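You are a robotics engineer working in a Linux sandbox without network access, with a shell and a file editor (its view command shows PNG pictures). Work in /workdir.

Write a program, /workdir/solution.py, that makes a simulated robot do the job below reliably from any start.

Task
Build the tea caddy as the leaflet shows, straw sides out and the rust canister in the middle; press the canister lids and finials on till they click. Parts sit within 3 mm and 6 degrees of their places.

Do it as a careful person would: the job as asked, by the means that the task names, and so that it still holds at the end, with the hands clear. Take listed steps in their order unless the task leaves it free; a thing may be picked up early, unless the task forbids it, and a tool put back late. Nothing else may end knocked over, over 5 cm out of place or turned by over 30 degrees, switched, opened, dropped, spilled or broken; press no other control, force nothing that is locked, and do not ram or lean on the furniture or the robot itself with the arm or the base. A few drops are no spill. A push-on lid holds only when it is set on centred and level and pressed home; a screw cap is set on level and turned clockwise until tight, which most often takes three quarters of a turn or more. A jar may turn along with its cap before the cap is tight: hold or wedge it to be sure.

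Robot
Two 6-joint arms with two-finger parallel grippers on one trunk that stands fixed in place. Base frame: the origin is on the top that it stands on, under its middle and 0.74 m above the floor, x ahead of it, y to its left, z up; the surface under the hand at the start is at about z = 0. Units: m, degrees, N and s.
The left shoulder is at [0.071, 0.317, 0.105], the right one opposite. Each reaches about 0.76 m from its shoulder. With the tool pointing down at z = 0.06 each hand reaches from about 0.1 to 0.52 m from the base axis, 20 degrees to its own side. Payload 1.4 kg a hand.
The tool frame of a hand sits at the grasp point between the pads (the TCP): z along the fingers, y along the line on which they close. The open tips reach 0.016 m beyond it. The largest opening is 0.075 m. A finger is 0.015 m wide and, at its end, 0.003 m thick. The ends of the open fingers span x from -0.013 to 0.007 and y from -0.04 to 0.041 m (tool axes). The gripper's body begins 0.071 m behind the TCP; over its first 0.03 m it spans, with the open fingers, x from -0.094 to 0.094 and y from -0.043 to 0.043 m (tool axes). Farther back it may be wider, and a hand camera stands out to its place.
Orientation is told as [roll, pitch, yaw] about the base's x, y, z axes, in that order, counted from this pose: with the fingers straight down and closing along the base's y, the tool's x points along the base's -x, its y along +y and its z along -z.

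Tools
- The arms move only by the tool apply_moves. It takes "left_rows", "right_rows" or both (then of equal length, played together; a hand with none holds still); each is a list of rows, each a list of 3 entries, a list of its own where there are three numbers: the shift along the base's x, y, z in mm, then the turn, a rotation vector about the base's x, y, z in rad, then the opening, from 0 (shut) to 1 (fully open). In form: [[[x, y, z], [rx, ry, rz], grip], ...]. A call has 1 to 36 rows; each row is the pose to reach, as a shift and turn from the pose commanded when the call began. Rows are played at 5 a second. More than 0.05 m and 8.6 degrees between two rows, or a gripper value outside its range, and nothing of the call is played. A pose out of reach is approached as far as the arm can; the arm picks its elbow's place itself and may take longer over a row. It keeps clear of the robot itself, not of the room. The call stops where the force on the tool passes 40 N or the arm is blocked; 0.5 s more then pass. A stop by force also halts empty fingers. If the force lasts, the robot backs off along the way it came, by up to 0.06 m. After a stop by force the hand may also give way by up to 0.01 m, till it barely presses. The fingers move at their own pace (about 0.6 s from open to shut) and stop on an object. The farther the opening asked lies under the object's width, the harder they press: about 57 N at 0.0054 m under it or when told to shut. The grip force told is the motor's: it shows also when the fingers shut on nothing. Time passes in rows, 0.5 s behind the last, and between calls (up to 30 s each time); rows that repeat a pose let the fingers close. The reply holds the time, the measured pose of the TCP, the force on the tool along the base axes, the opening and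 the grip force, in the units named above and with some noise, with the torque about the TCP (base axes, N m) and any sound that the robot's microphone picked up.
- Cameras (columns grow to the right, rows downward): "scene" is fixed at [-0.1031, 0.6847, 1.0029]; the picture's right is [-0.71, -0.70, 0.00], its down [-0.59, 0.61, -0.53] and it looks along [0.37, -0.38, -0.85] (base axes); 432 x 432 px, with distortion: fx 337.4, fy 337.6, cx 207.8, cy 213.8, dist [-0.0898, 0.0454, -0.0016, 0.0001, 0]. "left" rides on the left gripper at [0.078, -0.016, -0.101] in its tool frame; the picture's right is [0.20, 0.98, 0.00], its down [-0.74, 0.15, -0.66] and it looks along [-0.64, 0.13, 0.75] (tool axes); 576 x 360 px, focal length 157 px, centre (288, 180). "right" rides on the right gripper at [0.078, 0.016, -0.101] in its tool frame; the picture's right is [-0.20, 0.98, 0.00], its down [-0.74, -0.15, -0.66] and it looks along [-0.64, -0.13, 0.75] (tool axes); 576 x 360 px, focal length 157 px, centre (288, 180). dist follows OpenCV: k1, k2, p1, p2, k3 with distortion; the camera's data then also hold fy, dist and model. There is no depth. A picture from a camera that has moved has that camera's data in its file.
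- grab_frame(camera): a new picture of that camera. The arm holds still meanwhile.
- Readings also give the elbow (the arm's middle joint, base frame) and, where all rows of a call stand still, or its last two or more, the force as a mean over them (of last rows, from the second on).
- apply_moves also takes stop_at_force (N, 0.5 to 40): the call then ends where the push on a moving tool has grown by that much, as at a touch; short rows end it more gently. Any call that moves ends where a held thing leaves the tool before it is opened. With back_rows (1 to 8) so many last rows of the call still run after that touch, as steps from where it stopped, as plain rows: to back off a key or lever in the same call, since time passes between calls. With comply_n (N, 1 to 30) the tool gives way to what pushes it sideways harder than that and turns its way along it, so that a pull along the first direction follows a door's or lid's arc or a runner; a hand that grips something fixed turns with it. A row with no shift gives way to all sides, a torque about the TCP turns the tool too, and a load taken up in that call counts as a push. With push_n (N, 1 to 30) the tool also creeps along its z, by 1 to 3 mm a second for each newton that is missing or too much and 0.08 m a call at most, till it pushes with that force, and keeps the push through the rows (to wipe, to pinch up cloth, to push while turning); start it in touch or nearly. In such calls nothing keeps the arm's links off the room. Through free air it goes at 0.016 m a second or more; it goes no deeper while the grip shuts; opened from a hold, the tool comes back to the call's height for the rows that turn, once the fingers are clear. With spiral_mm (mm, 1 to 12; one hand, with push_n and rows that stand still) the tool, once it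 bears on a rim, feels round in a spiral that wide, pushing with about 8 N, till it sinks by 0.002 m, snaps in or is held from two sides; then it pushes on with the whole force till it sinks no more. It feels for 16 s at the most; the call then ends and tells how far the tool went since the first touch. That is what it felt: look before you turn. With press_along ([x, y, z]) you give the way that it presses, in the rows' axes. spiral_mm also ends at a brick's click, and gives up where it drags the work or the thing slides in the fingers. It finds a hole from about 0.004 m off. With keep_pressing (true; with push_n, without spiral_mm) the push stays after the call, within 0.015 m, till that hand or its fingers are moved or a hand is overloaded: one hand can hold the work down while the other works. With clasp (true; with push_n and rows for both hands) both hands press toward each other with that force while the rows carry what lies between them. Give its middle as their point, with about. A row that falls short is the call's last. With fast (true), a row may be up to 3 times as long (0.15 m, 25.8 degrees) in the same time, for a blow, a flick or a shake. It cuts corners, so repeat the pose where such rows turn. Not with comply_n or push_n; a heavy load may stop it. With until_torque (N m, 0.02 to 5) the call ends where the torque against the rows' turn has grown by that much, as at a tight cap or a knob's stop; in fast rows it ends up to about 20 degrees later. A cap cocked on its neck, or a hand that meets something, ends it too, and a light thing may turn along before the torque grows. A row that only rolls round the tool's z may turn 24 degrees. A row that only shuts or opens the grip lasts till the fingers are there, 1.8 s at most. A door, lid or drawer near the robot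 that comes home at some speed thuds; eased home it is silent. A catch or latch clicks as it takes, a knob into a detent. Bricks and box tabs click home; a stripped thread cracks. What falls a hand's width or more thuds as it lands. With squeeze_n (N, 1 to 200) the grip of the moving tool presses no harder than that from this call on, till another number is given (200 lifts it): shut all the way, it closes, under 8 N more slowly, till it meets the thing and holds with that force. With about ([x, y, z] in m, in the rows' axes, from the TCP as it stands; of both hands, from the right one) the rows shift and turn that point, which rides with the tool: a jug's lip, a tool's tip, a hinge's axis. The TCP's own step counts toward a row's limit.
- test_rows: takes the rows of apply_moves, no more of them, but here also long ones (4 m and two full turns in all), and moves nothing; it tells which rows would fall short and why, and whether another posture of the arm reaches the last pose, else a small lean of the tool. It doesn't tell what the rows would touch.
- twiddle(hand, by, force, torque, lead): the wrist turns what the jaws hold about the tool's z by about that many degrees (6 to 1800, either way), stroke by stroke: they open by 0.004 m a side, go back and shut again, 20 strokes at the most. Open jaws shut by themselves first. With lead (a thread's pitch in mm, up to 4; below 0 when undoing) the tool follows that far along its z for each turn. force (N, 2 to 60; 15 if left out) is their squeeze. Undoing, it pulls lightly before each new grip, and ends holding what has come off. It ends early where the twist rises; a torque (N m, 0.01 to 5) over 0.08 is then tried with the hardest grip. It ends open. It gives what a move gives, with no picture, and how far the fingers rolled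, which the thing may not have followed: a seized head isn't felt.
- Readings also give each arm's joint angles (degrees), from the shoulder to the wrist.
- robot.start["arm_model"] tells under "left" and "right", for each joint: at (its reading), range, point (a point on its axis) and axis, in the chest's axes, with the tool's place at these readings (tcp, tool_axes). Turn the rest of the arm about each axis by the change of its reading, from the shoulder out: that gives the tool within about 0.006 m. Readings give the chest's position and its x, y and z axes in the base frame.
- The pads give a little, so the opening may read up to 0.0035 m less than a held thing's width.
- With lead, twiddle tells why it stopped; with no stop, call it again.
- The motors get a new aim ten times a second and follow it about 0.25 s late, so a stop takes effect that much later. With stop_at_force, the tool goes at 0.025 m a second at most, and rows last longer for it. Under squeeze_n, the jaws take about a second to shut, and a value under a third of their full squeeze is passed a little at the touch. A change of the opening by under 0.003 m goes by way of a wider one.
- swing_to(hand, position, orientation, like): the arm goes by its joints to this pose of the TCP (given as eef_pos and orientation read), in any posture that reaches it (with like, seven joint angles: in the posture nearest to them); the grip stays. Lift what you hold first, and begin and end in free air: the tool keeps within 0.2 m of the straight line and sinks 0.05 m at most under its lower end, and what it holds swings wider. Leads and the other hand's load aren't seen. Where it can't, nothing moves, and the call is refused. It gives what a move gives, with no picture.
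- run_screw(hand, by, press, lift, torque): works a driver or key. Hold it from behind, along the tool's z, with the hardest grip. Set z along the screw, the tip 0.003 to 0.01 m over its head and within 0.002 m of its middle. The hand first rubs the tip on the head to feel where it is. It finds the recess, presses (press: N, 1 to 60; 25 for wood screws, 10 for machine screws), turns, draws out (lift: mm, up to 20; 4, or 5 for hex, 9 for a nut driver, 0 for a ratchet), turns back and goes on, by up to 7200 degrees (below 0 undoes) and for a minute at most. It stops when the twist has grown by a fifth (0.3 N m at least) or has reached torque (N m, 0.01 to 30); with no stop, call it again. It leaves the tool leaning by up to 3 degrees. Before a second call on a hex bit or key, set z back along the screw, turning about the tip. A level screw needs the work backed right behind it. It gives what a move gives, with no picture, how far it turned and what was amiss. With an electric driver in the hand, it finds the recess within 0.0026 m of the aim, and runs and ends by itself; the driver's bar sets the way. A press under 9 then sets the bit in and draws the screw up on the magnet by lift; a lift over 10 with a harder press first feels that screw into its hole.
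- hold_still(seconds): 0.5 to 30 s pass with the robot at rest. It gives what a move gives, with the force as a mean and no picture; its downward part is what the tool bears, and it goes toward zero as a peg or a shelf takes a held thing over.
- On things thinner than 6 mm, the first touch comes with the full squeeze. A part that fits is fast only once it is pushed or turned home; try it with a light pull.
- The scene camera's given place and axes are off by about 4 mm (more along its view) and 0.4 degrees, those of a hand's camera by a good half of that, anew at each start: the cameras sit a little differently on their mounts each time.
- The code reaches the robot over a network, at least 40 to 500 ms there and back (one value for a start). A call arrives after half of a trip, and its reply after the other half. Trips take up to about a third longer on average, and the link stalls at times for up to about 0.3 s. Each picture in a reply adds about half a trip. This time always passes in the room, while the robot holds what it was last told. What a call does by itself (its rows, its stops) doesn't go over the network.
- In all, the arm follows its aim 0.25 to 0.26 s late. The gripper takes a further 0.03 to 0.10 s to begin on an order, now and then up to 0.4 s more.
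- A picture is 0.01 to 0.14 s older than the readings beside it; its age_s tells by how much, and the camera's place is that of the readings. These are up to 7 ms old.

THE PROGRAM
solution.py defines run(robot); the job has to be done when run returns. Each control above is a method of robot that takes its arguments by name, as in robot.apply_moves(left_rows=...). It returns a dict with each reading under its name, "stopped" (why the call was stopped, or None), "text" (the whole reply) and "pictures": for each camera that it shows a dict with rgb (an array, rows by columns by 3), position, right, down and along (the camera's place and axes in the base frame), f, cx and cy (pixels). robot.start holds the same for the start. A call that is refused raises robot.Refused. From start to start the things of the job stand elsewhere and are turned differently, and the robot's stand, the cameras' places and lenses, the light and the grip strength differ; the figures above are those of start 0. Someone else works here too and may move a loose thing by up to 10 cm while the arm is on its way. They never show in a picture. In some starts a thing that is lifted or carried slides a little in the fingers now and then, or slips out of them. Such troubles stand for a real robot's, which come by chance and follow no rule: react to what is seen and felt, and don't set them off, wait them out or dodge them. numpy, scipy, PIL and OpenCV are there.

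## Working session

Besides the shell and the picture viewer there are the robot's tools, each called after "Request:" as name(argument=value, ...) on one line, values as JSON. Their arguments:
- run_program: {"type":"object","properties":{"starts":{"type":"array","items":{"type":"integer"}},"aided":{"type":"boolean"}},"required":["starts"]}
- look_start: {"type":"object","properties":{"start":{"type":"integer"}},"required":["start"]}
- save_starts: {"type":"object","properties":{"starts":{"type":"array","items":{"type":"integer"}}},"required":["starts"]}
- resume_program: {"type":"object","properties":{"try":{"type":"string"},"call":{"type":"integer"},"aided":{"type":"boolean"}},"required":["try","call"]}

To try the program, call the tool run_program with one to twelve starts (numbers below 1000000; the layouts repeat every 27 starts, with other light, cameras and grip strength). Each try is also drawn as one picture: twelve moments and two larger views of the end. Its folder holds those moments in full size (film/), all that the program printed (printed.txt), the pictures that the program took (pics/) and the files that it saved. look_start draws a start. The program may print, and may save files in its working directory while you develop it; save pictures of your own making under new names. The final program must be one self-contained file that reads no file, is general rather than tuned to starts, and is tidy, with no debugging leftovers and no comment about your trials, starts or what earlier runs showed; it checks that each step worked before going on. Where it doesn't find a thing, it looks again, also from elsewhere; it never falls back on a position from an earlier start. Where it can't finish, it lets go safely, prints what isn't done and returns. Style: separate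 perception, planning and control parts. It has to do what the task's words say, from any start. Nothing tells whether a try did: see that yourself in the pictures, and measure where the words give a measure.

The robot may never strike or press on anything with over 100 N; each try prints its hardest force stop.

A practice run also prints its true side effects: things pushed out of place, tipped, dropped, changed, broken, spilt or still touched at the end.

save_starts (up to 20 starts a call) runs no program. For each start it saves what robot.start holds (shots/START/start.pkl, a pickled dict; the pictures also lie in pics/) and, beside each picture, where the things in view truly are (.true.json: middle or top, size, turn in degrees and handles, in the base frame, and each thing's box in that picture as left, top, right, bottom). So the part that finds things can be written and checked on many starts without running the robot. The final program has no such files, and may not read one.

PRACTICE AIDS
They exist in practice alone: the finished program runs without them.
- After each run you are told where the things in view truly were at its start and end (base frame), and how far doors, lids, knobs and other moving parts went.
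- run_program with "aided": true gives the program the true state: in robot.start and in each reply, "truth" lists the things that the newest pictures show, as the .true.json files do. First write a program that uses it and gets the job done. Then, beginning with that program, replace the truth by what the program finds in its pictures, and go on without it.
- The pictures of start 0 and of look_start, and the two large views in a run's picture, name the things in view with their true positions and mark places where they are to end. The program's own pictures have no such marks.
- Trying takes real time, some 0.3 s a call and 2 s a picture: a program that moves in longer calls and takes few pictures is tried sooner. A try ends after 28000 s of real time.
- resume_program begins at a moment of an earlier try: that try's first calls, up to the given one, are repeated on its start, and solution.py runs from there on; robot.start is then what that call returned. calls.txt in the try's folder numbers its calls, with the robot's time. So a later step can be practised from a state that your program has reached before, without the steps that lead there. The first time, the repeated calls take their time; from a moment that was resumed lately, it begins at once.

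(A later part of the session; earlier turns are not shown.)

```bash
cd /workdir; cat src/f_find.py src/g_room.py
```

```text
# =============================================================================
# Perception: finding things whose place is not known
# =============================================================================

class Search:
    """Looks for shapes in pictures, leaving out the pixels that known things account for."""

    def __init__(self, pictures, known=(), low=(-0.05, -0.45), high=(0.85, 0.9)):
        self.low, self.span = np.array(low), np.subtract(high, low)
        self.placed, self.views, self.doubtful = [], [], []
        for picture in pictures:
            grid = np.stack(np.meshgrid(*(np.arange(0.5, n, 2) for n in picture.extent)), -1)
            rays = picture.rays(grid).reshape(-1, 3) @ picture.camera[:3, :3].T
            self.views.append((picture, rays, (picture.image.sum(-1) > 43).astype(np.float32)))
            self.mask(self.views[-1], picture.own)
        self.account_for([(thing.pose, thing.shape) for thing in known])

    @staticmethod
    def mask(view, placed):
        picture, rays, free = view
        hidden = (cast(picture.camera[:3, 3], rays, placed)[3] >= 0).reshape(picture.extent[::-1] // 2).astype(np.uint8)
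        hidden = cv2.resize(hidden, tuple(picture.extent), interpolation=cv2.INTER_NEAREST)
        free[cv2.dilate(hidden, np.ones((3, 3))) > 0] = 0

    def account_for(self, placed):
        self.placed += placed
        for view in self.views:
            self.mask(view, placed)

    def plan(self, images, height, cell):
        """What the pictures agree on in a level plane, seen from above."""
        total, weight, cells = 0, 0, np.ceil(self.span / cell).astype(int)
        x, y = np.meshgrid(*(low + cell * np.arange(n, dtype=np.float32) for low, n in zip(self.low, cells)))
        plane = np.array([[cell, 0, self.low[0]], [0, cell, self.low[1]], [0, 0, height], [0, 0, 1]])
        for (picture, _, free), image in zip(self.views, images):
            lens = np.array([[picture.focal, 0, picture.middle[0]], [0, picture.focal, picture.middle[1]], [0, 0, 1]])
            warped = cv2.warpPerspective(np.dstack([image * free, free]), lens @ inverse(picture.camera)[:3] @ plane,
                                         tuple(cells), flags=cv2.INTER_LINEAR | cv2.WARP_INVERSE_MAP)
            offsets = [np.float32(c - eye) for c, eye in zip((x, y, height), picture.camera[:3, 3])]
            ahead = sum(offset * float(axis) for offset, axis in zip(offsets, picture.camera[:3, 2]))
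            near = (ahead > 0.02) * 0.09 / np.maximum(sum(offset ** 2 for offset in offsets), 0.04)
            total, weight = total + near * warped[..., 0], weight + near * warped[..., 1]
        return (total / (weight + 0.1)).astype(np.float32)

    def guesses(self, shape, rest, count, floor=0.0):
        """The poses where the shape's cross-sections best match what is seen, with their scores."""
        cell = max(0.0025, shape.radius / 40)
        images = [picture.likeness(rest.stuffs or {solid.stuff for solid in shape.solids}) for picture, _, _ in self.views]
        plans = [self.plan(images, floor + level, cell) for level in rest.levels]
        reach = int((shape.radius + size(apply(rest.pose, shape.centre)[:2])) / cell + 5)
        grid = np.stack(np.meshgrid(*[np.arange(-reach, reach + 1) * cell] * 2), -1)
        scores = np.zeros((len(rest.yaws), *plans[0].shape), np.float32)
        for score, yaw in zip(scores, rest.yaws):
            for level, plan in zip(rest.levels, plans):
                local = apply(inverse(upright(yaw=yaw) @ rest.pose), np.dstack([grid, np.full(grid.shape[:2], level)]))
                distance = np.min([solid.distance(local) for solid in shape.solids], 0) / cell
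                inside, around = distance < 0.45, (distance > 1.6) & (distance < 4.4)
                kernel = (inside / inside.sum() - around / around.sum()) / len(plans)
                score += cv2.filter2D(plan, -1, kernel.astype(np.float32), borderType=cv2.BORDER_CONSTANT)
        best, yaws, found = scores.max(0), scores.argmax(0), []
        while len(found) < count and best.max() > 0.1:
            row, column = np.unravel_index(best.argmax(), best.shape)
            place = self.low + cell * np.array([column, row])
            found.append((float(best.max()), upright(*place, floor, rest.yaws[yaws[row, column]]) @ rest.pose))
            cv2.circle(best, (int(column), int(row)), int(np.clip(0.6 * shape.radius, 0.012, 0.04) / cell), 0, -1)
        return found

    def test(self, shape, pose, spread):
        """Settles a guess on the nearest pictures. Gives how well its edges show there, and the better pose."""
        sights = []
        for picture, _, _ in sorted(self.views, key=lambda view: size(view[0].camera[:3, 3] - pose[:3, 3])):
            view = inverse(picture.camera) @ pose
            spot = apply(view, shape.centre)
            if len(sights) < 5 and picture.shows(spot, -0.9 * shape.radius / size(spot) * picture.focal):
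                outline = Outline(picture, picture.camera, [(pose, shape)] + self.placed + picture.own, 0)
                sights += [(outline, view)] if outline.bold.sum() >= 8 else []
        if len(sights) < min(2, len(self.views)):
            return 0.0, pose
        doubt = covariance(pose, spread)
        step, score = grope(sights, doubt, max(outline.blur(view, doubt) for outline, view in sights), 300)
        return score, pose @ stepped(step)

    def candidates(self, kind, rests, count, floor=0.0):
        """Tested guesses for a kind of thing, as (score, kind, pose). It is less likely to have fallen over than to stand."""
        found, radius = [], kind.shape.radius
        for rest in rests:
            twist = min(np.diff(rest.yaws)[0] / DEG, 0.4 / radius) if len(rest.yaws) > 1 else 0.1
            for _, guess in self.guesses(kind.shape, rest, count, floor):
                score, pose = self.test(kind.shape, guess, spreads(radius / MM / 25 + 2.5, 0.5, 0.3, twist))
                found.append((score - 0.15 * (rest is not kind.rests[0]), kind, pose))
        return found

    def share_out(self, wanted):
        """Finds the wanted kinds (one entry for each thing), which compete for what is seen. Gives (kind, pose) pairs."""
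        wanted, found = list(wanted), []
        for least, fallen, spare in ((0.62, False, 3), (0.55, True, 5), (0.42, True, 10)):
            tested = [candidate for kind in dict.fromkeys(wanted) for candidate in
                      self.candidates(kind, kind.rests if fallen else kind.rests[:1], wanted.count(kind) + spare)]
            self.tested = tested
            self.doubtful = []
            for score, kind, pose in sorted(tested, key=lambda candidate: -candidate[0]):
                if kind in wanted and not overlaps(pose, kind.shape, self.placed):
                    if score < least * kind.clarity:
                        self.doubtful.append(pose[:2, 3])
                        continue
                    wanted.remove(kind)
                    found.append((kind, pose))
                    self.scores = getattr(self, "scores", []) + [score]
                    self.account_for([(pose, kind.shape)])
        return found


def piled(root, pile):
    """A kind for a thing with others riding on it. Whoever moved it is taken to have turned it by less than a right angle."""
    yaws = yaw_of(root.pose) / DEG + np.arange(-80, 81, 5)
    shape = as_one([(inverse(root.pose) @ thing.pose, thing.shape) for thing in pile])
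    rests = [Rest([15], yaws)] + [Rest([63], yaws, stuffs={PAPER})] * (root.kind is RACKS)
    return Kind(root.kind.name, shape, rests[::-1], clarity=0.7)


def share_seen(pictures, things, thing, part, stuff):
    """What share of the part of a thing that should be of one stuff has the hue of another."""
    points, found = apply(thing.pose, thing.shape.balls[:, :3]), []
    for picture in pictures:
        eye, spots = picture.camera[:3, 3], apply(inverse(picture.camera), points)
        _, stuffs, _, owner = cast(eye, unit(points - eye), [(other.pose, other.shape) for other in things] + picture.own)
        chosen = picture.shows(spots) & (stuffs == part) & (owner == things.index(thing))
        tints = sample(picture.tint, picture.project(spots))[chosen, :2]
        found += list(tints @ unit(TINTS[stuff, :2]) > 0.94 * np.hypot(np.linalg.norm(tints, axis=1), 0.04))
    return sum(found) / (len(found) + 20)


def room_around(pose, shape, placed):
    """The least distance between a shape and others."""
    points, least = apply(pose, shape.balls[:, :3]), 1.0
    for other_pose, other in placed:
        if size(apply(pose, shape.centre) - apply(other_pose, other.centre)) < shape.radius + other.radius + 0.06:
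            local = apply(inverse(other_pose), points)
            least = min(least, *((solid.distance(local) - shape.balls[:, 3]).min() for solid in other.hull))
    return least


def overlaps(pose, shape, placed):
    return room_around(pose, shape, placed) < -8 * MM


def wall_beyond(pictures, start):
    """Follows the table along the x axis of a pose to where it turns dark. Gives the pose there, or None."""
    steps = np.arange(0, 0.6, 0.005)
    points, total, count = apply(start, [[(x, y, 0) for y in np.linspace(-0.1, 0.1, 9)] for x in steps]), 0, 0
    for picture in pictures:
        spots = apply(inverse(picture.camera), points)
        rays = unit(points - picture.camera[:3, 3]).reshape(-1, 3)
        free = picture.shows(spots) & (cast(picture.camera[:3, 3], rays, picture.own)[3] < 0).reshape(len(steps), -1)
        total, count = total + (free * sample(picture.image, picture.project(spots)).mean(-1)).sum(1), count + free.sum(1)
    light = total / np.maximum(count, 1)
    lit = np.flatnonzero(light > 0.6 * np.percentile(light, 90))
    if len(lit) and (count[lit[-1]:] > 0).sum() > 8:
        return start @ upright(steps[lit[-1]])
    return None


# =============================================================================
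# Planning: keeping clear of things on the way
# =============================================================================

def hand_balls(side, width):
    """Balls (x, y, z, radius) in the tool's axes that fill the hand, opened to this width, and its camera."""
    half, balls = width / MM / 2, []
    levels, *columns = np.transpose(FINGER)
    for z in (14.8, 12, 8, 4, 0, -5, -10, -16, -23, -30, -38, -46, -55):
        back, front, thick = (np.interp(z, levels, column) for column in columns)
        radius, count = thick / 2, min(6, 1 + int(np.ceil((front - back - thick) / max(thick, 4))))
        balls += [(x, way * (half + radius), z, radius + max(0, -z / 25))
                  for x in np.linspace(back + radius, front - radius, count) for way in (1, -1)]
    span = max(30, half + 12)
    balls += [(x, y, -78, 22) for x in (-80, -56, -32, -8) for y in np.linspace(-span, span, 4)]
    lens = -1 if side == "left" else 1
    balls += [(-44, 0, -115, 38), (-44, 0, -160, 42), (87, 18 * lens, -111, 21), (55, 12 * lens, -124, 18), (20, 0, -128, 20)]
    return np.array(balls) * MM


def body_of(hand, angles):
    """An arm in some posture as (pose, shape) pairs, for the other arm to keep clear of."""
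    (tool,), (joints,) = hand.poses_at(angles)
    spots = np.vstack([np.linspace(joints[i], joints[i + 1], 4) for i in (1, 2)])
    return [(tool, OTHER_HAND)] + [(upright(*spot), LINK) for spot in spots]


class Room:
    """What one arm has to keep clear of, as things stand now."""
    MARGIN = 0.015

    def __init__(self, scene, hand, width, load=None, without=(), extra=()):
        self.hand, self.balls = hand, hand_balls(hand.side, width)
        self.tips = (self.balls[:, 2] > -0.012).sum()
        if load:
            cargo = load.shape.balls
            self.balls = np.vstack([self.balls, np.c_[apply(load.local, cargo[:, :3]), cargo[:, 3]]])
        self.placed = [(thing.pose, thing.shape) for thing in scene.things if thing is not load and thing not in without]
        self.feet = [other.chain.foot for other in scene.hands.values()]
        self.placed += [(np.eye(4), MAST), *scene.walls, *extra] + [(upright(*foot), FOOT) for foot in self.feet]

    def clearance(self, angles):
        """The least distance of the arm from anything, for each set of joint angles; far is told as 0.03."""
        tools, joints = self.hand.poses_at(angles)
        links = [joints[:, a] + share * (joints[:, b] - joints[:, a])
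                 for a, b, shares in ((1, 2, (0.5, 0.75)), (2, 3, (0, 0.25, 0.5, 0.75, 1)), (3, 4, (1,))) for share in shares]
        points = np.concatenate([self.balls[:, :3] @ tools[:, :3, :3].transpose(0, 2, 1) + tools[:, None, :3, 3],
                                 np.stack(links, 1)], 1).reshape(-1, 3)
        radii = np.tile(np.r_[self.balls[:, 3], np.full(len(links), 0.04)], len(tools))
        leeway = np.tile(0.006 * (np.arange(len(radii) // len(tools)) < self.tips), len(tools))
        least = np.minimum(points[:, 2] - radii + leeway, 0.03)
        for pose, shape in self.placed:
            offsets = points - apply(pose, shape.centre)
            close = np.flatnonzero(np.einsum("ij,ij->i", offsets, offsets) < (shape.radius + radii + 0.03) ** 2)
            local = apply(inverse(pose), points[close])
            for solid in shape.hull if len(close) else ():
                least[close] = np.minimum(least[close], solid.distance(local) - radii[close])
        return least.reshape(len(tools), -1).min(1)

    def reluctance(self, angles):
        """A cost of postures that the robot may refuse: near the arms' feet, as it reckons, or like one that it has refused."""
        tools, least = self.hand.chain.forward(angles)[0], np.full(len(angles), 0.02)
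        for foot in self.feet:
            close = np.linalg.norm(tools[:, :2, 3] - foot, axis=1) < 0.28
            points = self.balls[:, :3] @ tools[close, :3, :3].transpose(0, 2, 1) + tools[close, None, :3, 3] - np.r_[foot, 0]
            for solid in FOOT_GUARD.hull:
                least[close] = np.minimum(least[close], (solid.distance(points) - self.balls[:, 3]).min(1))
        likeness = sum(np.exp(-((angles - other) ** 2).sum(1) / (20 * DEG) ** 2) for other in self.hand.refused)
        return ((0.02 - least) / 0.012) ** 2 + 3 * likeness

    def lofted(self, angles, height):
        """The posture with the tool raised to this height, leant outward and drawn in no more than it has to be."""
        pose = self.hand.poses_at(angles)[0][0]
        if pose[2, 3] >= height:
            return angles
        out = np.r_[unit(pose[:2, 3] - self.hand.chain.foot), 0]
        ways = sorted(itertools.product(range(0, 65, 5), range(0, 200, 20)), key=lambda way: way[0] + way[1] / 2)
        poses = [nudged(pose, np.r_[-out * inward * MM, np.cross(out, (0, 0, lean * DEG))]) for lean, inward in ways]
        postures, margins = self.hand.angles_for(raised(np.array(poses), height - pose[2, 3]))
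        enough = min(2 * DEG, self.hand.chain.slack(angles) - 0.5 * DEG)
        return postures[np.argmax(margins > enough)] if margins.max() > enough else angles

    def shortfall(self, corners):
        """By how much a way through these postures comes too close to things; near its ends less room is asked."""
        path = joined(self.hand, corners, 0.012, 4 * DEG)
        room, places = self.clearance(path), self.hand.poses_at(path)[0][:, :3, 3]
        ends = [np.clip(room[i], worst, 0.004) - 0.001 + 0.2 * np.linalg.norm(places - places[i], axis=1)
                for i, worst in ((0, -1), (-1, -0.003))]
        return (np.minimum(self.MARGIN, np.minimum(*ends)) - room).max()

    def way_to(self, goal):
        """The postures to pass through on a clear way from where the arm is, or None."""
        start, best = self.hand.angles, (0.008, None)
        heights = (0, 0.11, 0.15, 0.19, 0.24, 0.3)
        ups, downs = ([self.lofted(end, height) for height in heights] for end in (start, goal))
        ways = [[start, ups[i], downs[j], goal] for i, j in
                sorted(itertools.product(range(6), repeat=2), key=lambda pair: sum(pair) + 2 * abs(pair[0] - pair[1]))]
        ways += [[start, ups[i], ups[j], np.r_[ups[j][0], DRAWN_IN, ups[j][5]], np.r_[downs[j][0], DRAWN_IN, downs[j][5]],
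                  downs[j], downs[k], goal] for i, j, k in ((3, 3, 3), (1, 3, 1), (0, 0, 0), (1, 4, 3), (3, 4, 1), (2, 5, 2))]
        tried = set()
        for way in ways:
            way = [b for a, b in zip([None] + way, way) if a is None or size(a - b) > 1e-6]
            if np.array(way).tobytes() not in tried:
                tried.add(np.array(way).tobytes())
                best = min(best, (self.shortfall(way), way), key=lambda found: found[0])
                if best[0] <= 0:
                    break
        return best[1]


def viewpoints(room, spot, count, draws):
    """Clear postures from which the camera has a spot in plain view, each from another side."""
    hand = room.hand
    postures = draws.uniform((-115, -30, 55, 25, 40, -110), (115, 35, 120, 82, 140, 110), (5000, 6)) * DEG
    tools = hand.poses_at(postures)[0]
    eyes = tools[:, :3, :3] @ hand.camera.local[:3, 3] + tools[:, :3, 3]
    aside = np.arccos((unit(spot - eyes) * (tools[:, :3, :3] @ unit(np.array([-0.2, 0, 1])))).sum(1))
    costs = np.linalg.norm(spot - eyes, axis=1) + 0.5 * np.maximum(aside - 15 * DEG, 0) + 0.02 * abs(postures - hand.angles).max(1)
    best = [i for i in np.argsort(costs)[:600] if hand.chain.slack(postures[i]) > 3 * DEG]
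    best = np.array(best)[room.clearance(postures[best]) > 0.02]
    chosen = []
    for _ in range(count if len(best) else 0):
        chosen.append(best[costs[best].argmin()])
        costs += np.maximum(0.16 - np.linalg.norm(eyes - eyes[chosen[-1]], axis=1), 0) * 1.5
    return postures[chosen]


DRAWN_IN = np.array([-25, 95, 75, 90]) * DEG


def joined(hand, corners, length, angle):
    """Postures along straight lines between joint angles, so close that the tool moves and turns at most so much."""
    path = [corners[0]]
    for start, end in zip(corners, corners[1:]):
        tools = hand.chain.forward(np.linspace(start, end, 9))[0]
        shifts = np.linalg.norm(np.diff(tools[:, :3, 3], axis=0), axis=1)
        turns = Rotation.from_matrix(tools[1:, :3, :3] @ tools[:-1, :3, :3].transpose(0, 2, 1)).magnitude()
        count = int(np.ceil(8 * max(shifts.max() / length, turns.max() / angle, 0.01)))
        path += list(np.linspace(start, end, count + 1)[1:])


def straight(start, end, length, angle=3 * DEG):
    """Poses along a straight line, without its start."""
    step = gap(start, end)
    count = int(np.ceil(max(size(step[:3]) / length, size(step[3:]) / angle, 0.01)))
    return np.array([nudged(start, step * (i + 1) / count) for i in range(count)])
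```

```bash
cd /workdir; cat src/h_plan.py src/i_arm.py
```

```text
# =============================================================================
# Planning: which hand takes which part, how, and to where
# =============================================================================

class Seat:
    """A place for a part. catches are the heights (mm) above it at which the part may snag on its way down."""

    def __init__(self, kind, local, catches, on=None, clicks=False):
        self.kind, self.local, self.catches, self.on, self.clicks = kind, local, np.array(catches) * MM, on, clicks
        self.part, self.done = None, False

    @property
    def base(self):
        return self.on and self.on.part

    @property
    def pose(self):
        return self.base.pose @ self.local if self.on else self.local

    @property
    def entry(self):
        """Where the part should be as it meets its first catch, but at the seat's height."""
        return self.pose

    @property
    def upright(self):
        return self.local[2, 2] > 0.5

    @property
    def deep(self):
        return self.hover > 0.016

    @property
    def hover(self):
        return max(self.catches, default=0.005) + 0.007


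class Grooves(Seat):
    """The seat of a panel, which follows the mouths of the grooves that its ends go into."""

    def __init__(self, kind, local, on, posts):
        super().__init__(kind, local, [59.5], on)
        self.posts = [post for post in posts if size(post.local[:3, 3] - local[:3, 3]) < kind.feet.max() + 0.012]

    @property
    def entry(self):
        if not all(post.part for post in self.posts):
            return self.pose
        mouths = np.array([inverse(self.pose) @ post.part.pose @ POSTS.turns @ (0.0105, 0, 0.0595, 1) for post in self.posts])[..., :3]
        mouths = np.where(mouths[..., 2:] > 0.03, mouths, 1)
        mouths = [m[np.linalg.norm(m, axis=1).argmin(), :2] for m in mouths]
        if len(mouths) == 1:
            mouths.append(mouths[0] - (2 * np.sign(mouths[0][0]) * (self.kind.feet.max() - 0.002), 0))
        a, b = sorted(mouths, key=lambda mouth: mouth[0])
        return self.pose @ upright(*(a + b) / 2, 0, np.arctan2(*(b - a)[::-1]))


def filled_by(thing):
    seat = Seat(thing.kind, np.eye(4), [])
    seat.part = thing
    return seat


def at(x, y, z, yaw=0):
    return upright(x * MM, y * MM, z * MM, yaw * DEG)


def caddy(plinth, rack):
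    """The leaflet's steps, each a name and the seats that it fills in any order; and the stands for panels.

    A stand keeps a panel from falling over while it is taken anew: a slot of the rack, or a groove for one end.
    """
    ground, board = filled_by(plinth), filled_by(rack)
    rings = [Seat(kind, at(*ring, 17.7), [2.9], ground) for kind, ring in zip(CANISTERS, RINGS)]
    posts = [Seat(POSTS, at(*rod, 17.7), [78.3, 56.3], ground) for rod in RODS]
    ends = [Grooves(PANELS[41], at(x, 0, 17.7, yaw), ground, posts) for x, yaw in ((80, 90), (-80, 270))]
    sides = [Grooves(PANELS[71], at(0, y, 17.7, yaw), ground, posts) for y, yaw in ((-50, 0), (50, 180))]
    collar = Seat(COLLARS, at(0, 0, 77.5), [18.5], ground)
    steps = [("canisters", [ring]) for ring in rings] + [
        ("canister lids", [Seat(CAPS, at(0, 0, 37.3), [5.2], ring, clicks=True) for ring in rings]),
        ("posts", posts), ("short panels", ends), ("long panels", sides), ("collar", [collar]),
        ("finials", [Seat(FINIALS, at(*rod, 87.7), [8.3], ground, clicks=True) for rod in RODS]),
        ("sunburst lid", [Seat(SUNBURSTS, at(0, 0, 3.5), [6.5], collar)])]
    stands = [Grooves(PANELS[41], at(30 * i, 50 * j, 17.7, yaw), ground, posts) for i, j in CORNERS for yaw in (0, 180)]
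    for half, kind in PANELS.items():
        for way in (np.eye(4), frame(turn([0, np.pi / 2, 0]), (-29.5 * MM, 0, half * MM))):
            stands += [Seat(kind, slot @ spin @ way, [11.2], board) for _, slot in SLOTS for spin in spins(2)]
    return steps, stands


class Move:
    """One hand takes a thing where it is so wide, with the tool at `grip` in its axes, and sets it down at the seat."""

    def __init__(self, cost, side, thing, grip, width, seat):
        self.cost, self.side, self.thing, self.grip, self.width, self.seat = cost, side, thing, grip, width, seat


NO_MOVE = Move(np.inf, None, None, None, 0, None)
DETOUR = 3.0


def withdrawn(tools, height, pose):
    """Poses of the tool raised by this height; from a thing whose pose is on the table, a leaning tool also draws back."""
    tools = raised(tools, height)
    tools[..., :2, 3] -= tools[..., :2, 2] * height * (pose[2, 3] < 0.003)
    return tools


class Options:
    """What it costs each hand to be at a thing in some pose, for each of the thing's turns and grips."""
    RISE, BERTH, GAP = 0.035, 0.007, 0.0035

    def __init__(self, scene, kind, pose, way_out, spare, without, fussy=1.0, held=None):
        grips, widths, extra = (kind.grips, kind.widths, kind.costs) if not held \
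            else (inverse(held.local)[None], np.array([held.width]), np.zeros(1))
        meant = pose @ kind.turns[:, None] @ grips
        tools, lean = off_the_table(meant), np.arccos(np.clip(-meant[..., 2, 2], -1, 1))
        fit = (lean < 62 * DEG) & (abs(tools[..., 2, 1]) < 0.3) & (tools[..., 2, 3] < meant[..., 2, 3] + 6 * MM)
        self.costs = {}
        for hand in [held.parent] if held else scene.hands.values():
            costs = self.costs[hand.side] = np.full(lean.shape, np.inf)
            for width in np.unique(widths[fit.any(0)]):
                chosen, room = fit & (widths == width), Room(scene, hand, width + 2 * spare, without=without)
                costs[chosen] = self.strain(room, [way_out(tools[chosen], share) for share in (0, 0.5, 1)], spare, bool(held))
            costs += fussy * ((lean / (28 * DEG)) ** 2 + extra / 2)

    @staticmethod
    def strain(room, stages, spare, forced):
        """The cost of being near the joints' ends and near things, at the worst of these stages of the tool."""
        stages = [room.hand.angles_for(tools) for tools in stages]
        slack = np.min([margin for _, margin in stages], 0) / DEG
        clear, fine = np.full(len(slack), -np.inf), slack > (-0.7 if forced else 0)
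        if fine.any():
            clear[fine] = np.min([room.clearance(angles[fine]) for angles, _ in stages], 0) / MM
        cost = (stages[0][0][:, 5] / (160 * DEG)) ** 2 + np.maximum(0, 2 - slack / 4) + 3 * np.maximum(0, 1.5 - slack)
        cost += np.maximum(0, min(spare / MM, 5) - clear) + 4 * np.maximum(0, 0.5 - clear)
        return np.where(clear > -4, cost + room.reluctance(stages[0][0]), np.inf)

    @classmethod
    def to_take(cls, scene, thing, pose, without=()):
        return cls(scene, thing.kind, pose, lambda tools, share: withdrawn(tools, share * cls.RISE, pose),
                   cls.BERTH, [thing, *without])

    @classmethod
    def to_set(cls, scene, seat, without=(), held=None):
        return cls(scene, seat.kind, seat.pose, lambda tools, share: raised(tools, share * max(seat.hover, cls.RISE)),
                   cls.GAP, without, 3.5 if seat.on else 1.0, held)

    @property
    def handiest(self):
        return min(self.costs, key=lambda side: self.costs[side].min())

    @property
    def least(self):
        return self.costs[self.handiest].min()


def best_move(thing, taking, seat, setting):
    moves, kind = [], thing.kind
    for side, first in taking.costs.items():
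        total = first.min(0) + setting.costs[side].min(0)
        grip = total.argmin()
        moves.append(Move(total[grip], side, thing, kind.turns[first[:, grip].argmin()] @ kind.grips[grip], kind.widths[grip], seat))
    return min(moves, key=cost_of)


def cost_of(move):
    return move.cost


def best_spin(scene, held, seat):
    """How a held thing is best turned at a seat, in the seat's axes; None if its hand cannot put it there."""
    costs = Options.to_set(scene, seat, [held], held).costs[held.parent.side][:, 0]
    return held.kind.turns[costs.argmin()] if np.isfinite(costs.min()) else None


def free_places(scene, thing, sides):
    """Poses on the open table, among the other things, that suit these hands, the handiest first."""
    others = [(other.pose, other.shape) for other in scene.things if other is not thing]
    others += [(np.eye(4), MAST)] + [(upright(*hand.chain.foot), FOOT) for hand in scene.hands.values()]
    table = cv2.convexHull(np.float32([pose[:2, 3] for pose, _ in others]))
    spots = [spot for spot in itertools.product(np.arange(0.14, 0.7, 0.02), np.arange(-0.5, 0.8, 0.02))
             if cv2.pointPolygonTest(table, spot, False) > 0]
    spots.sort(key=lambda spot: sum(abs(size(spot - scene.hands[side].chain.foot) - 0.28) for side in sides))
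    turned = [upright(yaw=yaw * DEG) for yaw in range(0, 360, 30)]
    ways = turned[:1 if thing.kind.round else 12 // (thing.kind.turns[:, 2, 2] > 0).sum()]
    ways = ways * (thing.kind not in PANELS.values())
    if abs(thing.pose[2, 2]) < 0.5 or not ways:
        ways += [way @ rest.pose for rest in thing.kind.rests[1:] for way in turned]
    for need in (0.045, 0.02):
        used = []
        for spot in spots[:200]:
            if all(size(np.subtract(spot, other)) > 0.05 for other in used):
                poses = [upright(*spot) @ way for way in ways]
                poses = [pose for pose in poses if room_around(pose, thing.shape, others) > need]
                used += [spot] if poses else []
                yield from poses


def stops(scene, thing, sides):
    """Seats where a thing may be left for a while: the vacant stands that suit it, then free places."""
    others = [(other.pose, other.shape) for other in scene.things if other is not thing and other.kind in PANELS.values()]
    for stand in scene.stands:
        if stand.kind is thing.kind and (stand.upright or abs(thing.pose[2, 2]) < 0.5):
            if room_around(stand.pose, thing.shape, others) > 0.01:
                yield stand
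    for pose in free_places(scene, thing, sides):
        yield Seat(thing.kind, pose, [])


def relay(scene, thing, taking, seat, setting):
    """The best move of a thing to a stop, costed together with its way on from there to the seat.

    A thing that lies may need several stops before it stands.
    """
    best, known = NO_MOVE, []
    for stop in itertools.islice(stops(scene, thing, [taking.handiest, setting.handiest]), 48):
        if not stop.upright and abs(thing.pose[2, 2]) > 0.5:
            break
        leaving = Options.to_take(scene, thing, stop.pose)
        coming = Options.to_set(scene, stop, [thing]) if stop.on else leaving
        ways_on = [(seat, setting, -DETOUR)] + known * (not stop.upright)
        onward = min(best_move(thing, leaving, there, options).cost + DETOUR + rest for there, options, rest in ways_on)
        known.append((stop, coming, onward))
        move = best_move(thing, taking, stop, coming)
        move.cost += DETOUR + onward
        best = min(best, move, key=cost_of)
        if best.cost < taking.least + DETOUR + setting.least + 1.5:
            break
    return best


def unblocking(scene, thing, setting):
    """The best move that takes a loose part out of the way to a thing, costed together with what is then left to do."""
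    def distance(other):
        return size(other.pose[:2, 3] - thing.pose[:2, 3])

    loose = [other for other in scene.things if other is not thing and not other.parent and len(other.kind.grips) and distance(other) < 0.25]
    least = Options.to_take(scene, thing, thing.pose, loose).least
    for other in sorted(loose, key=distance, reverse=True):
        rest = [one for one in loose if one is not other]
        loose = rest if Options.to_take(scene, thing, thing.pose, rest).least < least + 3 else loose
    best = NO_MOVE
    for other in loose if np.isfinite(least) else ():
        taking = Options.to_take(scene, other, other.pose)
        for stop in itertools.islice(stops(scene, other, [taking.handiest]), 10):
            move = best_move(other, taking, stop, Options.to_take(scene, other, stop.pose))
            move.cost += (1 + len(loose)) * DETOUR + least + setting.least
            best = min(best, move, key=cost_of)
    return best


def plan(scene, things, seats, whim, draws):
    """The best move of one of these things to one of these seats, or else a move that makes that easier.

    A whim above 0 shakes the costs, so that a move that has failed is not made again in just the same way.
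    """
    takings = {thing: Options.to_take(scene, thing, thing.pose) for thing in things}
    for options in takings.values():
        for costs in options.costs.values():
            costs += whim * (draws.random() + draws.random(costs.shape[1]) + draws.random((len(costs), 1)))
    settings = {seat: Options.to_set(scene, seat, [seat.part]) for seat in seats}
    pairs = [(thing, takings[thing], seat, settings[seat]) for thing in things for seat in seats if thing.kind is seat.kind]
    best = min([NO_MOVE] + [best_move(*pair) for pair in pairs], key=cost_of)
    for thing, taking, seat, setting in sorted(pairs, key=lambda pair: pair[1].least + pair[3].least):
        if taking.least + DETOUR + setting.least + 1 < best.cost:
            best = min(best, relay(scene, thing, taking, seat, setting), key=cost_of)
        if taking.least > 4 * DETOUR and 4 * DETOUR + setting.least < best.cost:
            best = min(best, unblocking(scene, thing, setting), key=cost_of)
    return best if np.isfinite(best.cost) else None


class Pecks:
    """Chooses where to aim a part (x, y and turn, in its seat's axes), given where it did not go in."""

    def __init__(self, feet):
        draws, reach = np.random.default_rng(0), np.linalg.norm(feet, axis=1).max()
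        self.errors = draws.normal(size=(900, 3)) * draws.choice([0.6, 1.0, 1.8], (900, 1)) * (MM, MM, 0.5 * DEG * (reach > 0))
        self.errors[0], self.odds, self.feet = 0, np.ones(900), feet

    def apart(self, aims):
        """How far the worst of the part's feet is from its place, for each aim and each error that there may be."""
        shifts = np.reshape(aims, (-1, 1, 1, 3)) - self.errors[:, None]
        return np.linalg.norm(shifts[..., :2] + shifts[..., 2:] * self.feet[:, 1::-1] * (-1, 1), axis=-1).max(-1)

    def failed(self, landing):
        self.odds *= 1 - 0.9 * np.exp(-(self.apart(landing)[0] / (1.0 * MM)) ** 3)

    def best(self):
        if self.odds.min() == 1:
            return self.errors[0]
        return self.errors[(np.exp(-(self.apart(self.errors[:300]) / (1.1 * MM)) ** 2) @ self.odds).argmax()]


# =============================================================================
# Control: one arm
# =============================================================================

class Trouble(Exception):
    """A step did not go as planned."""


class Hopeless(Trouble):
    """Trying again will not help."""


class Lost(Trouble):
    def __init__(self, thing):
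        super().__init__("the " + thing.kind.name + " is not where it was")
        self.thing = thing


class Arm:
    """Moves one arm to true poses. Its joints are springs with friction, so each is aimed a little beyond its goal."""
    FRICTION = np.array([0.17, 0.28, 0.22, 0.2, 0.2, 0.2]) * DEG
    STIFFNESS = np.array([80, 80, 80, 10, 10, 10])

    def __init__(self, robot, scene, side):
        self.robot, self.scene, self.side, self.hand = robot, scene, side, scene.hands[side]
        self.aim, self.droop, self.short, self.snapshot = self.hand.angles, np.zeros(6), False, None
        self.opening, self.load, self.clicked, self.reply = OPEN, None, False, robot.start

    def call(self, control, **arguments):
        """Uses one of the robot's controls, and listens for a click."""
        try:
            reply = control(**arguments)
        except self.robot.Refused as refusal:
            raise Trouble("the robot refused a call: %s" % refusal) from refusal
        self.clicked |= bool(re.search("^heard.*(snap|click)", reply["text"], re.MULTILINE))
        return reply

    @property
    def force(self):
        return np.array(self.reply[self.side + "_force"])

    def play(self, aims):
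        """Commands these joint angles, one to a row. Tells whether all rows were played."""
        aims = list(np.clip(aims, self.hand.chain.low, self.hand.chain.high))
        aims = list(joined(self.hand, [self.aim, aims[0]], 0.04, 8 * DEG)[1:-1]) + aims
        for first in range(0, len(aims), 36):
            start, *poses = self.hand.chain.forward([self.aim, *aims[first:first + 36]])[0]
            rows = [[list(step[:3] / MM), list(step[3:]), self.opening / OPEN] for step in (gap(start, pose) for pose in poses)]
            self.reply = self.call(self.robot.apply_moves, **{self.side + "_rows": rows})
            self.scene.follow(self.hand, self.hand.read(self.reply))
            self.aim, self.short = aims[first + len(rows) - 1], "out of reach" in self.reply["text"]
            halted = self.reply["stopped"] or (self.short and abs(self.aim - self.droop - self.hand.angles).max() > 5 * DEG)
            if "would meet" in self.reply["text"]:
                self.hand.refused.append(self.hand.angles)
            if halted or self.short:
                trace("halted %s %s" % (self.reply["stopped"], self.short and self.reply["text"].split("out of reach")[1][35:130].split("\n")[0]))
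                self.aim = self.hand.angles + self.droop
            if self.load and self.hand.width < 0.4 * self.load.width:
                raise Lost(self.let_go())
            if halted:
                return False
        return True

    def let_go(self):
        """Notes that the hand is empty, and gives what it held."""
        thing, self.load = self.load, None
        return self.scene.put(thing, thing.pose, spreads(0.6, 1, 1, 1.5))

    def trace(self, path, free=True):
        """Takes the joints' readings along a path. In free air, what they miss at the end is allowed for from then on."""
        aims, lag, last = [], np.zeros(6), self.hand.angles
        for angles in path:
            lag, last = np.clip(lag + 1.5 * (angles - last), -self.FRICTION, self.FRICTION), angles
            aims.append(angles + self.droop + lag)
        done = self.play(aims)
        if done and free and not self.short:
            miss = np.clip(path[-1] - self.hand.angles, -2 * DEG, 2 * DEG)
            self.droop = np.clip(self.droop + 0.8 * miss - 0.55 * np.clip(miss, -0.3 * DEG, 0.3 * DEG), -5 * DEG, 5 * DEG)
        return done

    def room(self, extra=()):
        return Room(self.scene, self.hand, max(self.opening, self.hand.width), self.load, extra=extra)

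    def travel(self, goal, extra=()):
        """Goes to a posture by a way that keeps clear of things."""
        others = [piece for hand in self.scene.hands.values() if hand is not self.hand for piece in body_of(hand, hand.angles)]
        corners = self.room([*others, *extra]).way_to(goal)
        if corners is None:
            self.hand.refused.append(goal)
            raise Trouble("no clear way for the " + self.side + " arm")
        path = [goal][:len(corners) < 2]
        for leg in zip(corners, corners[1:]):
            path += [*joined(self.hand, leg, 0.03, 7 * DEG)[1:], leg[1]]
        if not self.trace(path):
            raise Trouble("the " + self.side + " arm was stopped on its way")

    def reach(self, pose, height=0.0):
        """Travels to a pose, or to the posture at this height above it."""
        self.travel(self.room().lofted(self.hand.angles_for(pose)[0][0], height))

    def rise(self, height):
        """Draws the hand straight up to this height."""
        room = self.room()
        levels = np.arange(height, self.hand.pose[2, 3], -0.02)[::-1]
        if len(levels):
            corners = [self.hand.angles] + [room.lofted(self.hand.angles, level) for level in levels]
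            self.trace(joined(self.hand, corners, 0.022, 7 * DEG)[1:])

    def lift(self, height):
        """Draws the hand straight up by this much, or as far as the arm reaches."""
        path, margins = self.hand.angles_for(straight(self.hand.pose, raised(self.hand.pose, height), 0.008))
        path = path[np.minimum.accumulate(margins) > -1.5 * DEG]
        if len(path):
            self.trace(path)

    def slide(self, pose, step=0.008, free=True):
        """Goes to a pose in a straight line."""
        path, margins = self.hand.angles_for(straight(self.hand.pose, pose, step))
        if margins.min() < -1.5 * DEG:
            raise Trouble("out of the " + self.side + " arm's reach")
        if not self.trace(path, free):
            raise Trouble("the " + self.side + " arm was stopped")

    def settle(self, pose, tolerance, points=((0, 0, 0),), tries=4, free=True):
        """Goes to a pose, and tries again while one of these points of the tool misses its place."""
        for _ in range(tries):
            misses = (apply(pose, points) - apply(self.hand.pose, points)) * (1, 1, 0.4)
            if np.linalg.norm(misses, axis=1).max() < tolerance and size(gap(self.hand.pose, pose)[3:]) < DEG:
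                break
            self.slide(pose, 0.004, free)

    def press(self, force, point, angles=None):
        """Bears straight down at a point with this force, from this posture or the present one."""
        angles = self.hand.angles if angles is None else angles
        torques = np.r_[0, 0, -force, np.cross(point, (0, 0, -force))] @ self.hand.slopes[:, Hand.OFFSET]
        aim = angles + self.droop + torques / self.STIFFNESS
        self.play(np.vstack([joined(self.hand, [self.aim, aim], 0.005, 1.5 * DEG)[1:], aim]))

    def grip(self, opening):
        self.opening = float(np.clip(opening, 0, OPEN))
        self.play([self.aim])

    def open_around(self, width):
        """Opens the fingers off a thing of this width. If they jam between other things, they close a little again."""
        self.opening = min(width + 2 * Options.GAP, OPEN)
        self.play([self.hand.angles + self.droop] * 2)
        if self.hand.width < self.opening - 2 * MM:
            trace("jammed %.1f" % (self.hand.width / MM))
            self.grip(max(self.hand.width - 2 * MM, width + 0.5 * MM))

    def look(self):
        picture = Picture(self.call(self.robot.grab_frame, camera=self.side)["pictures"][self.side], self.hand)
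        self.hand.grey = picture.grey
        return picture
```

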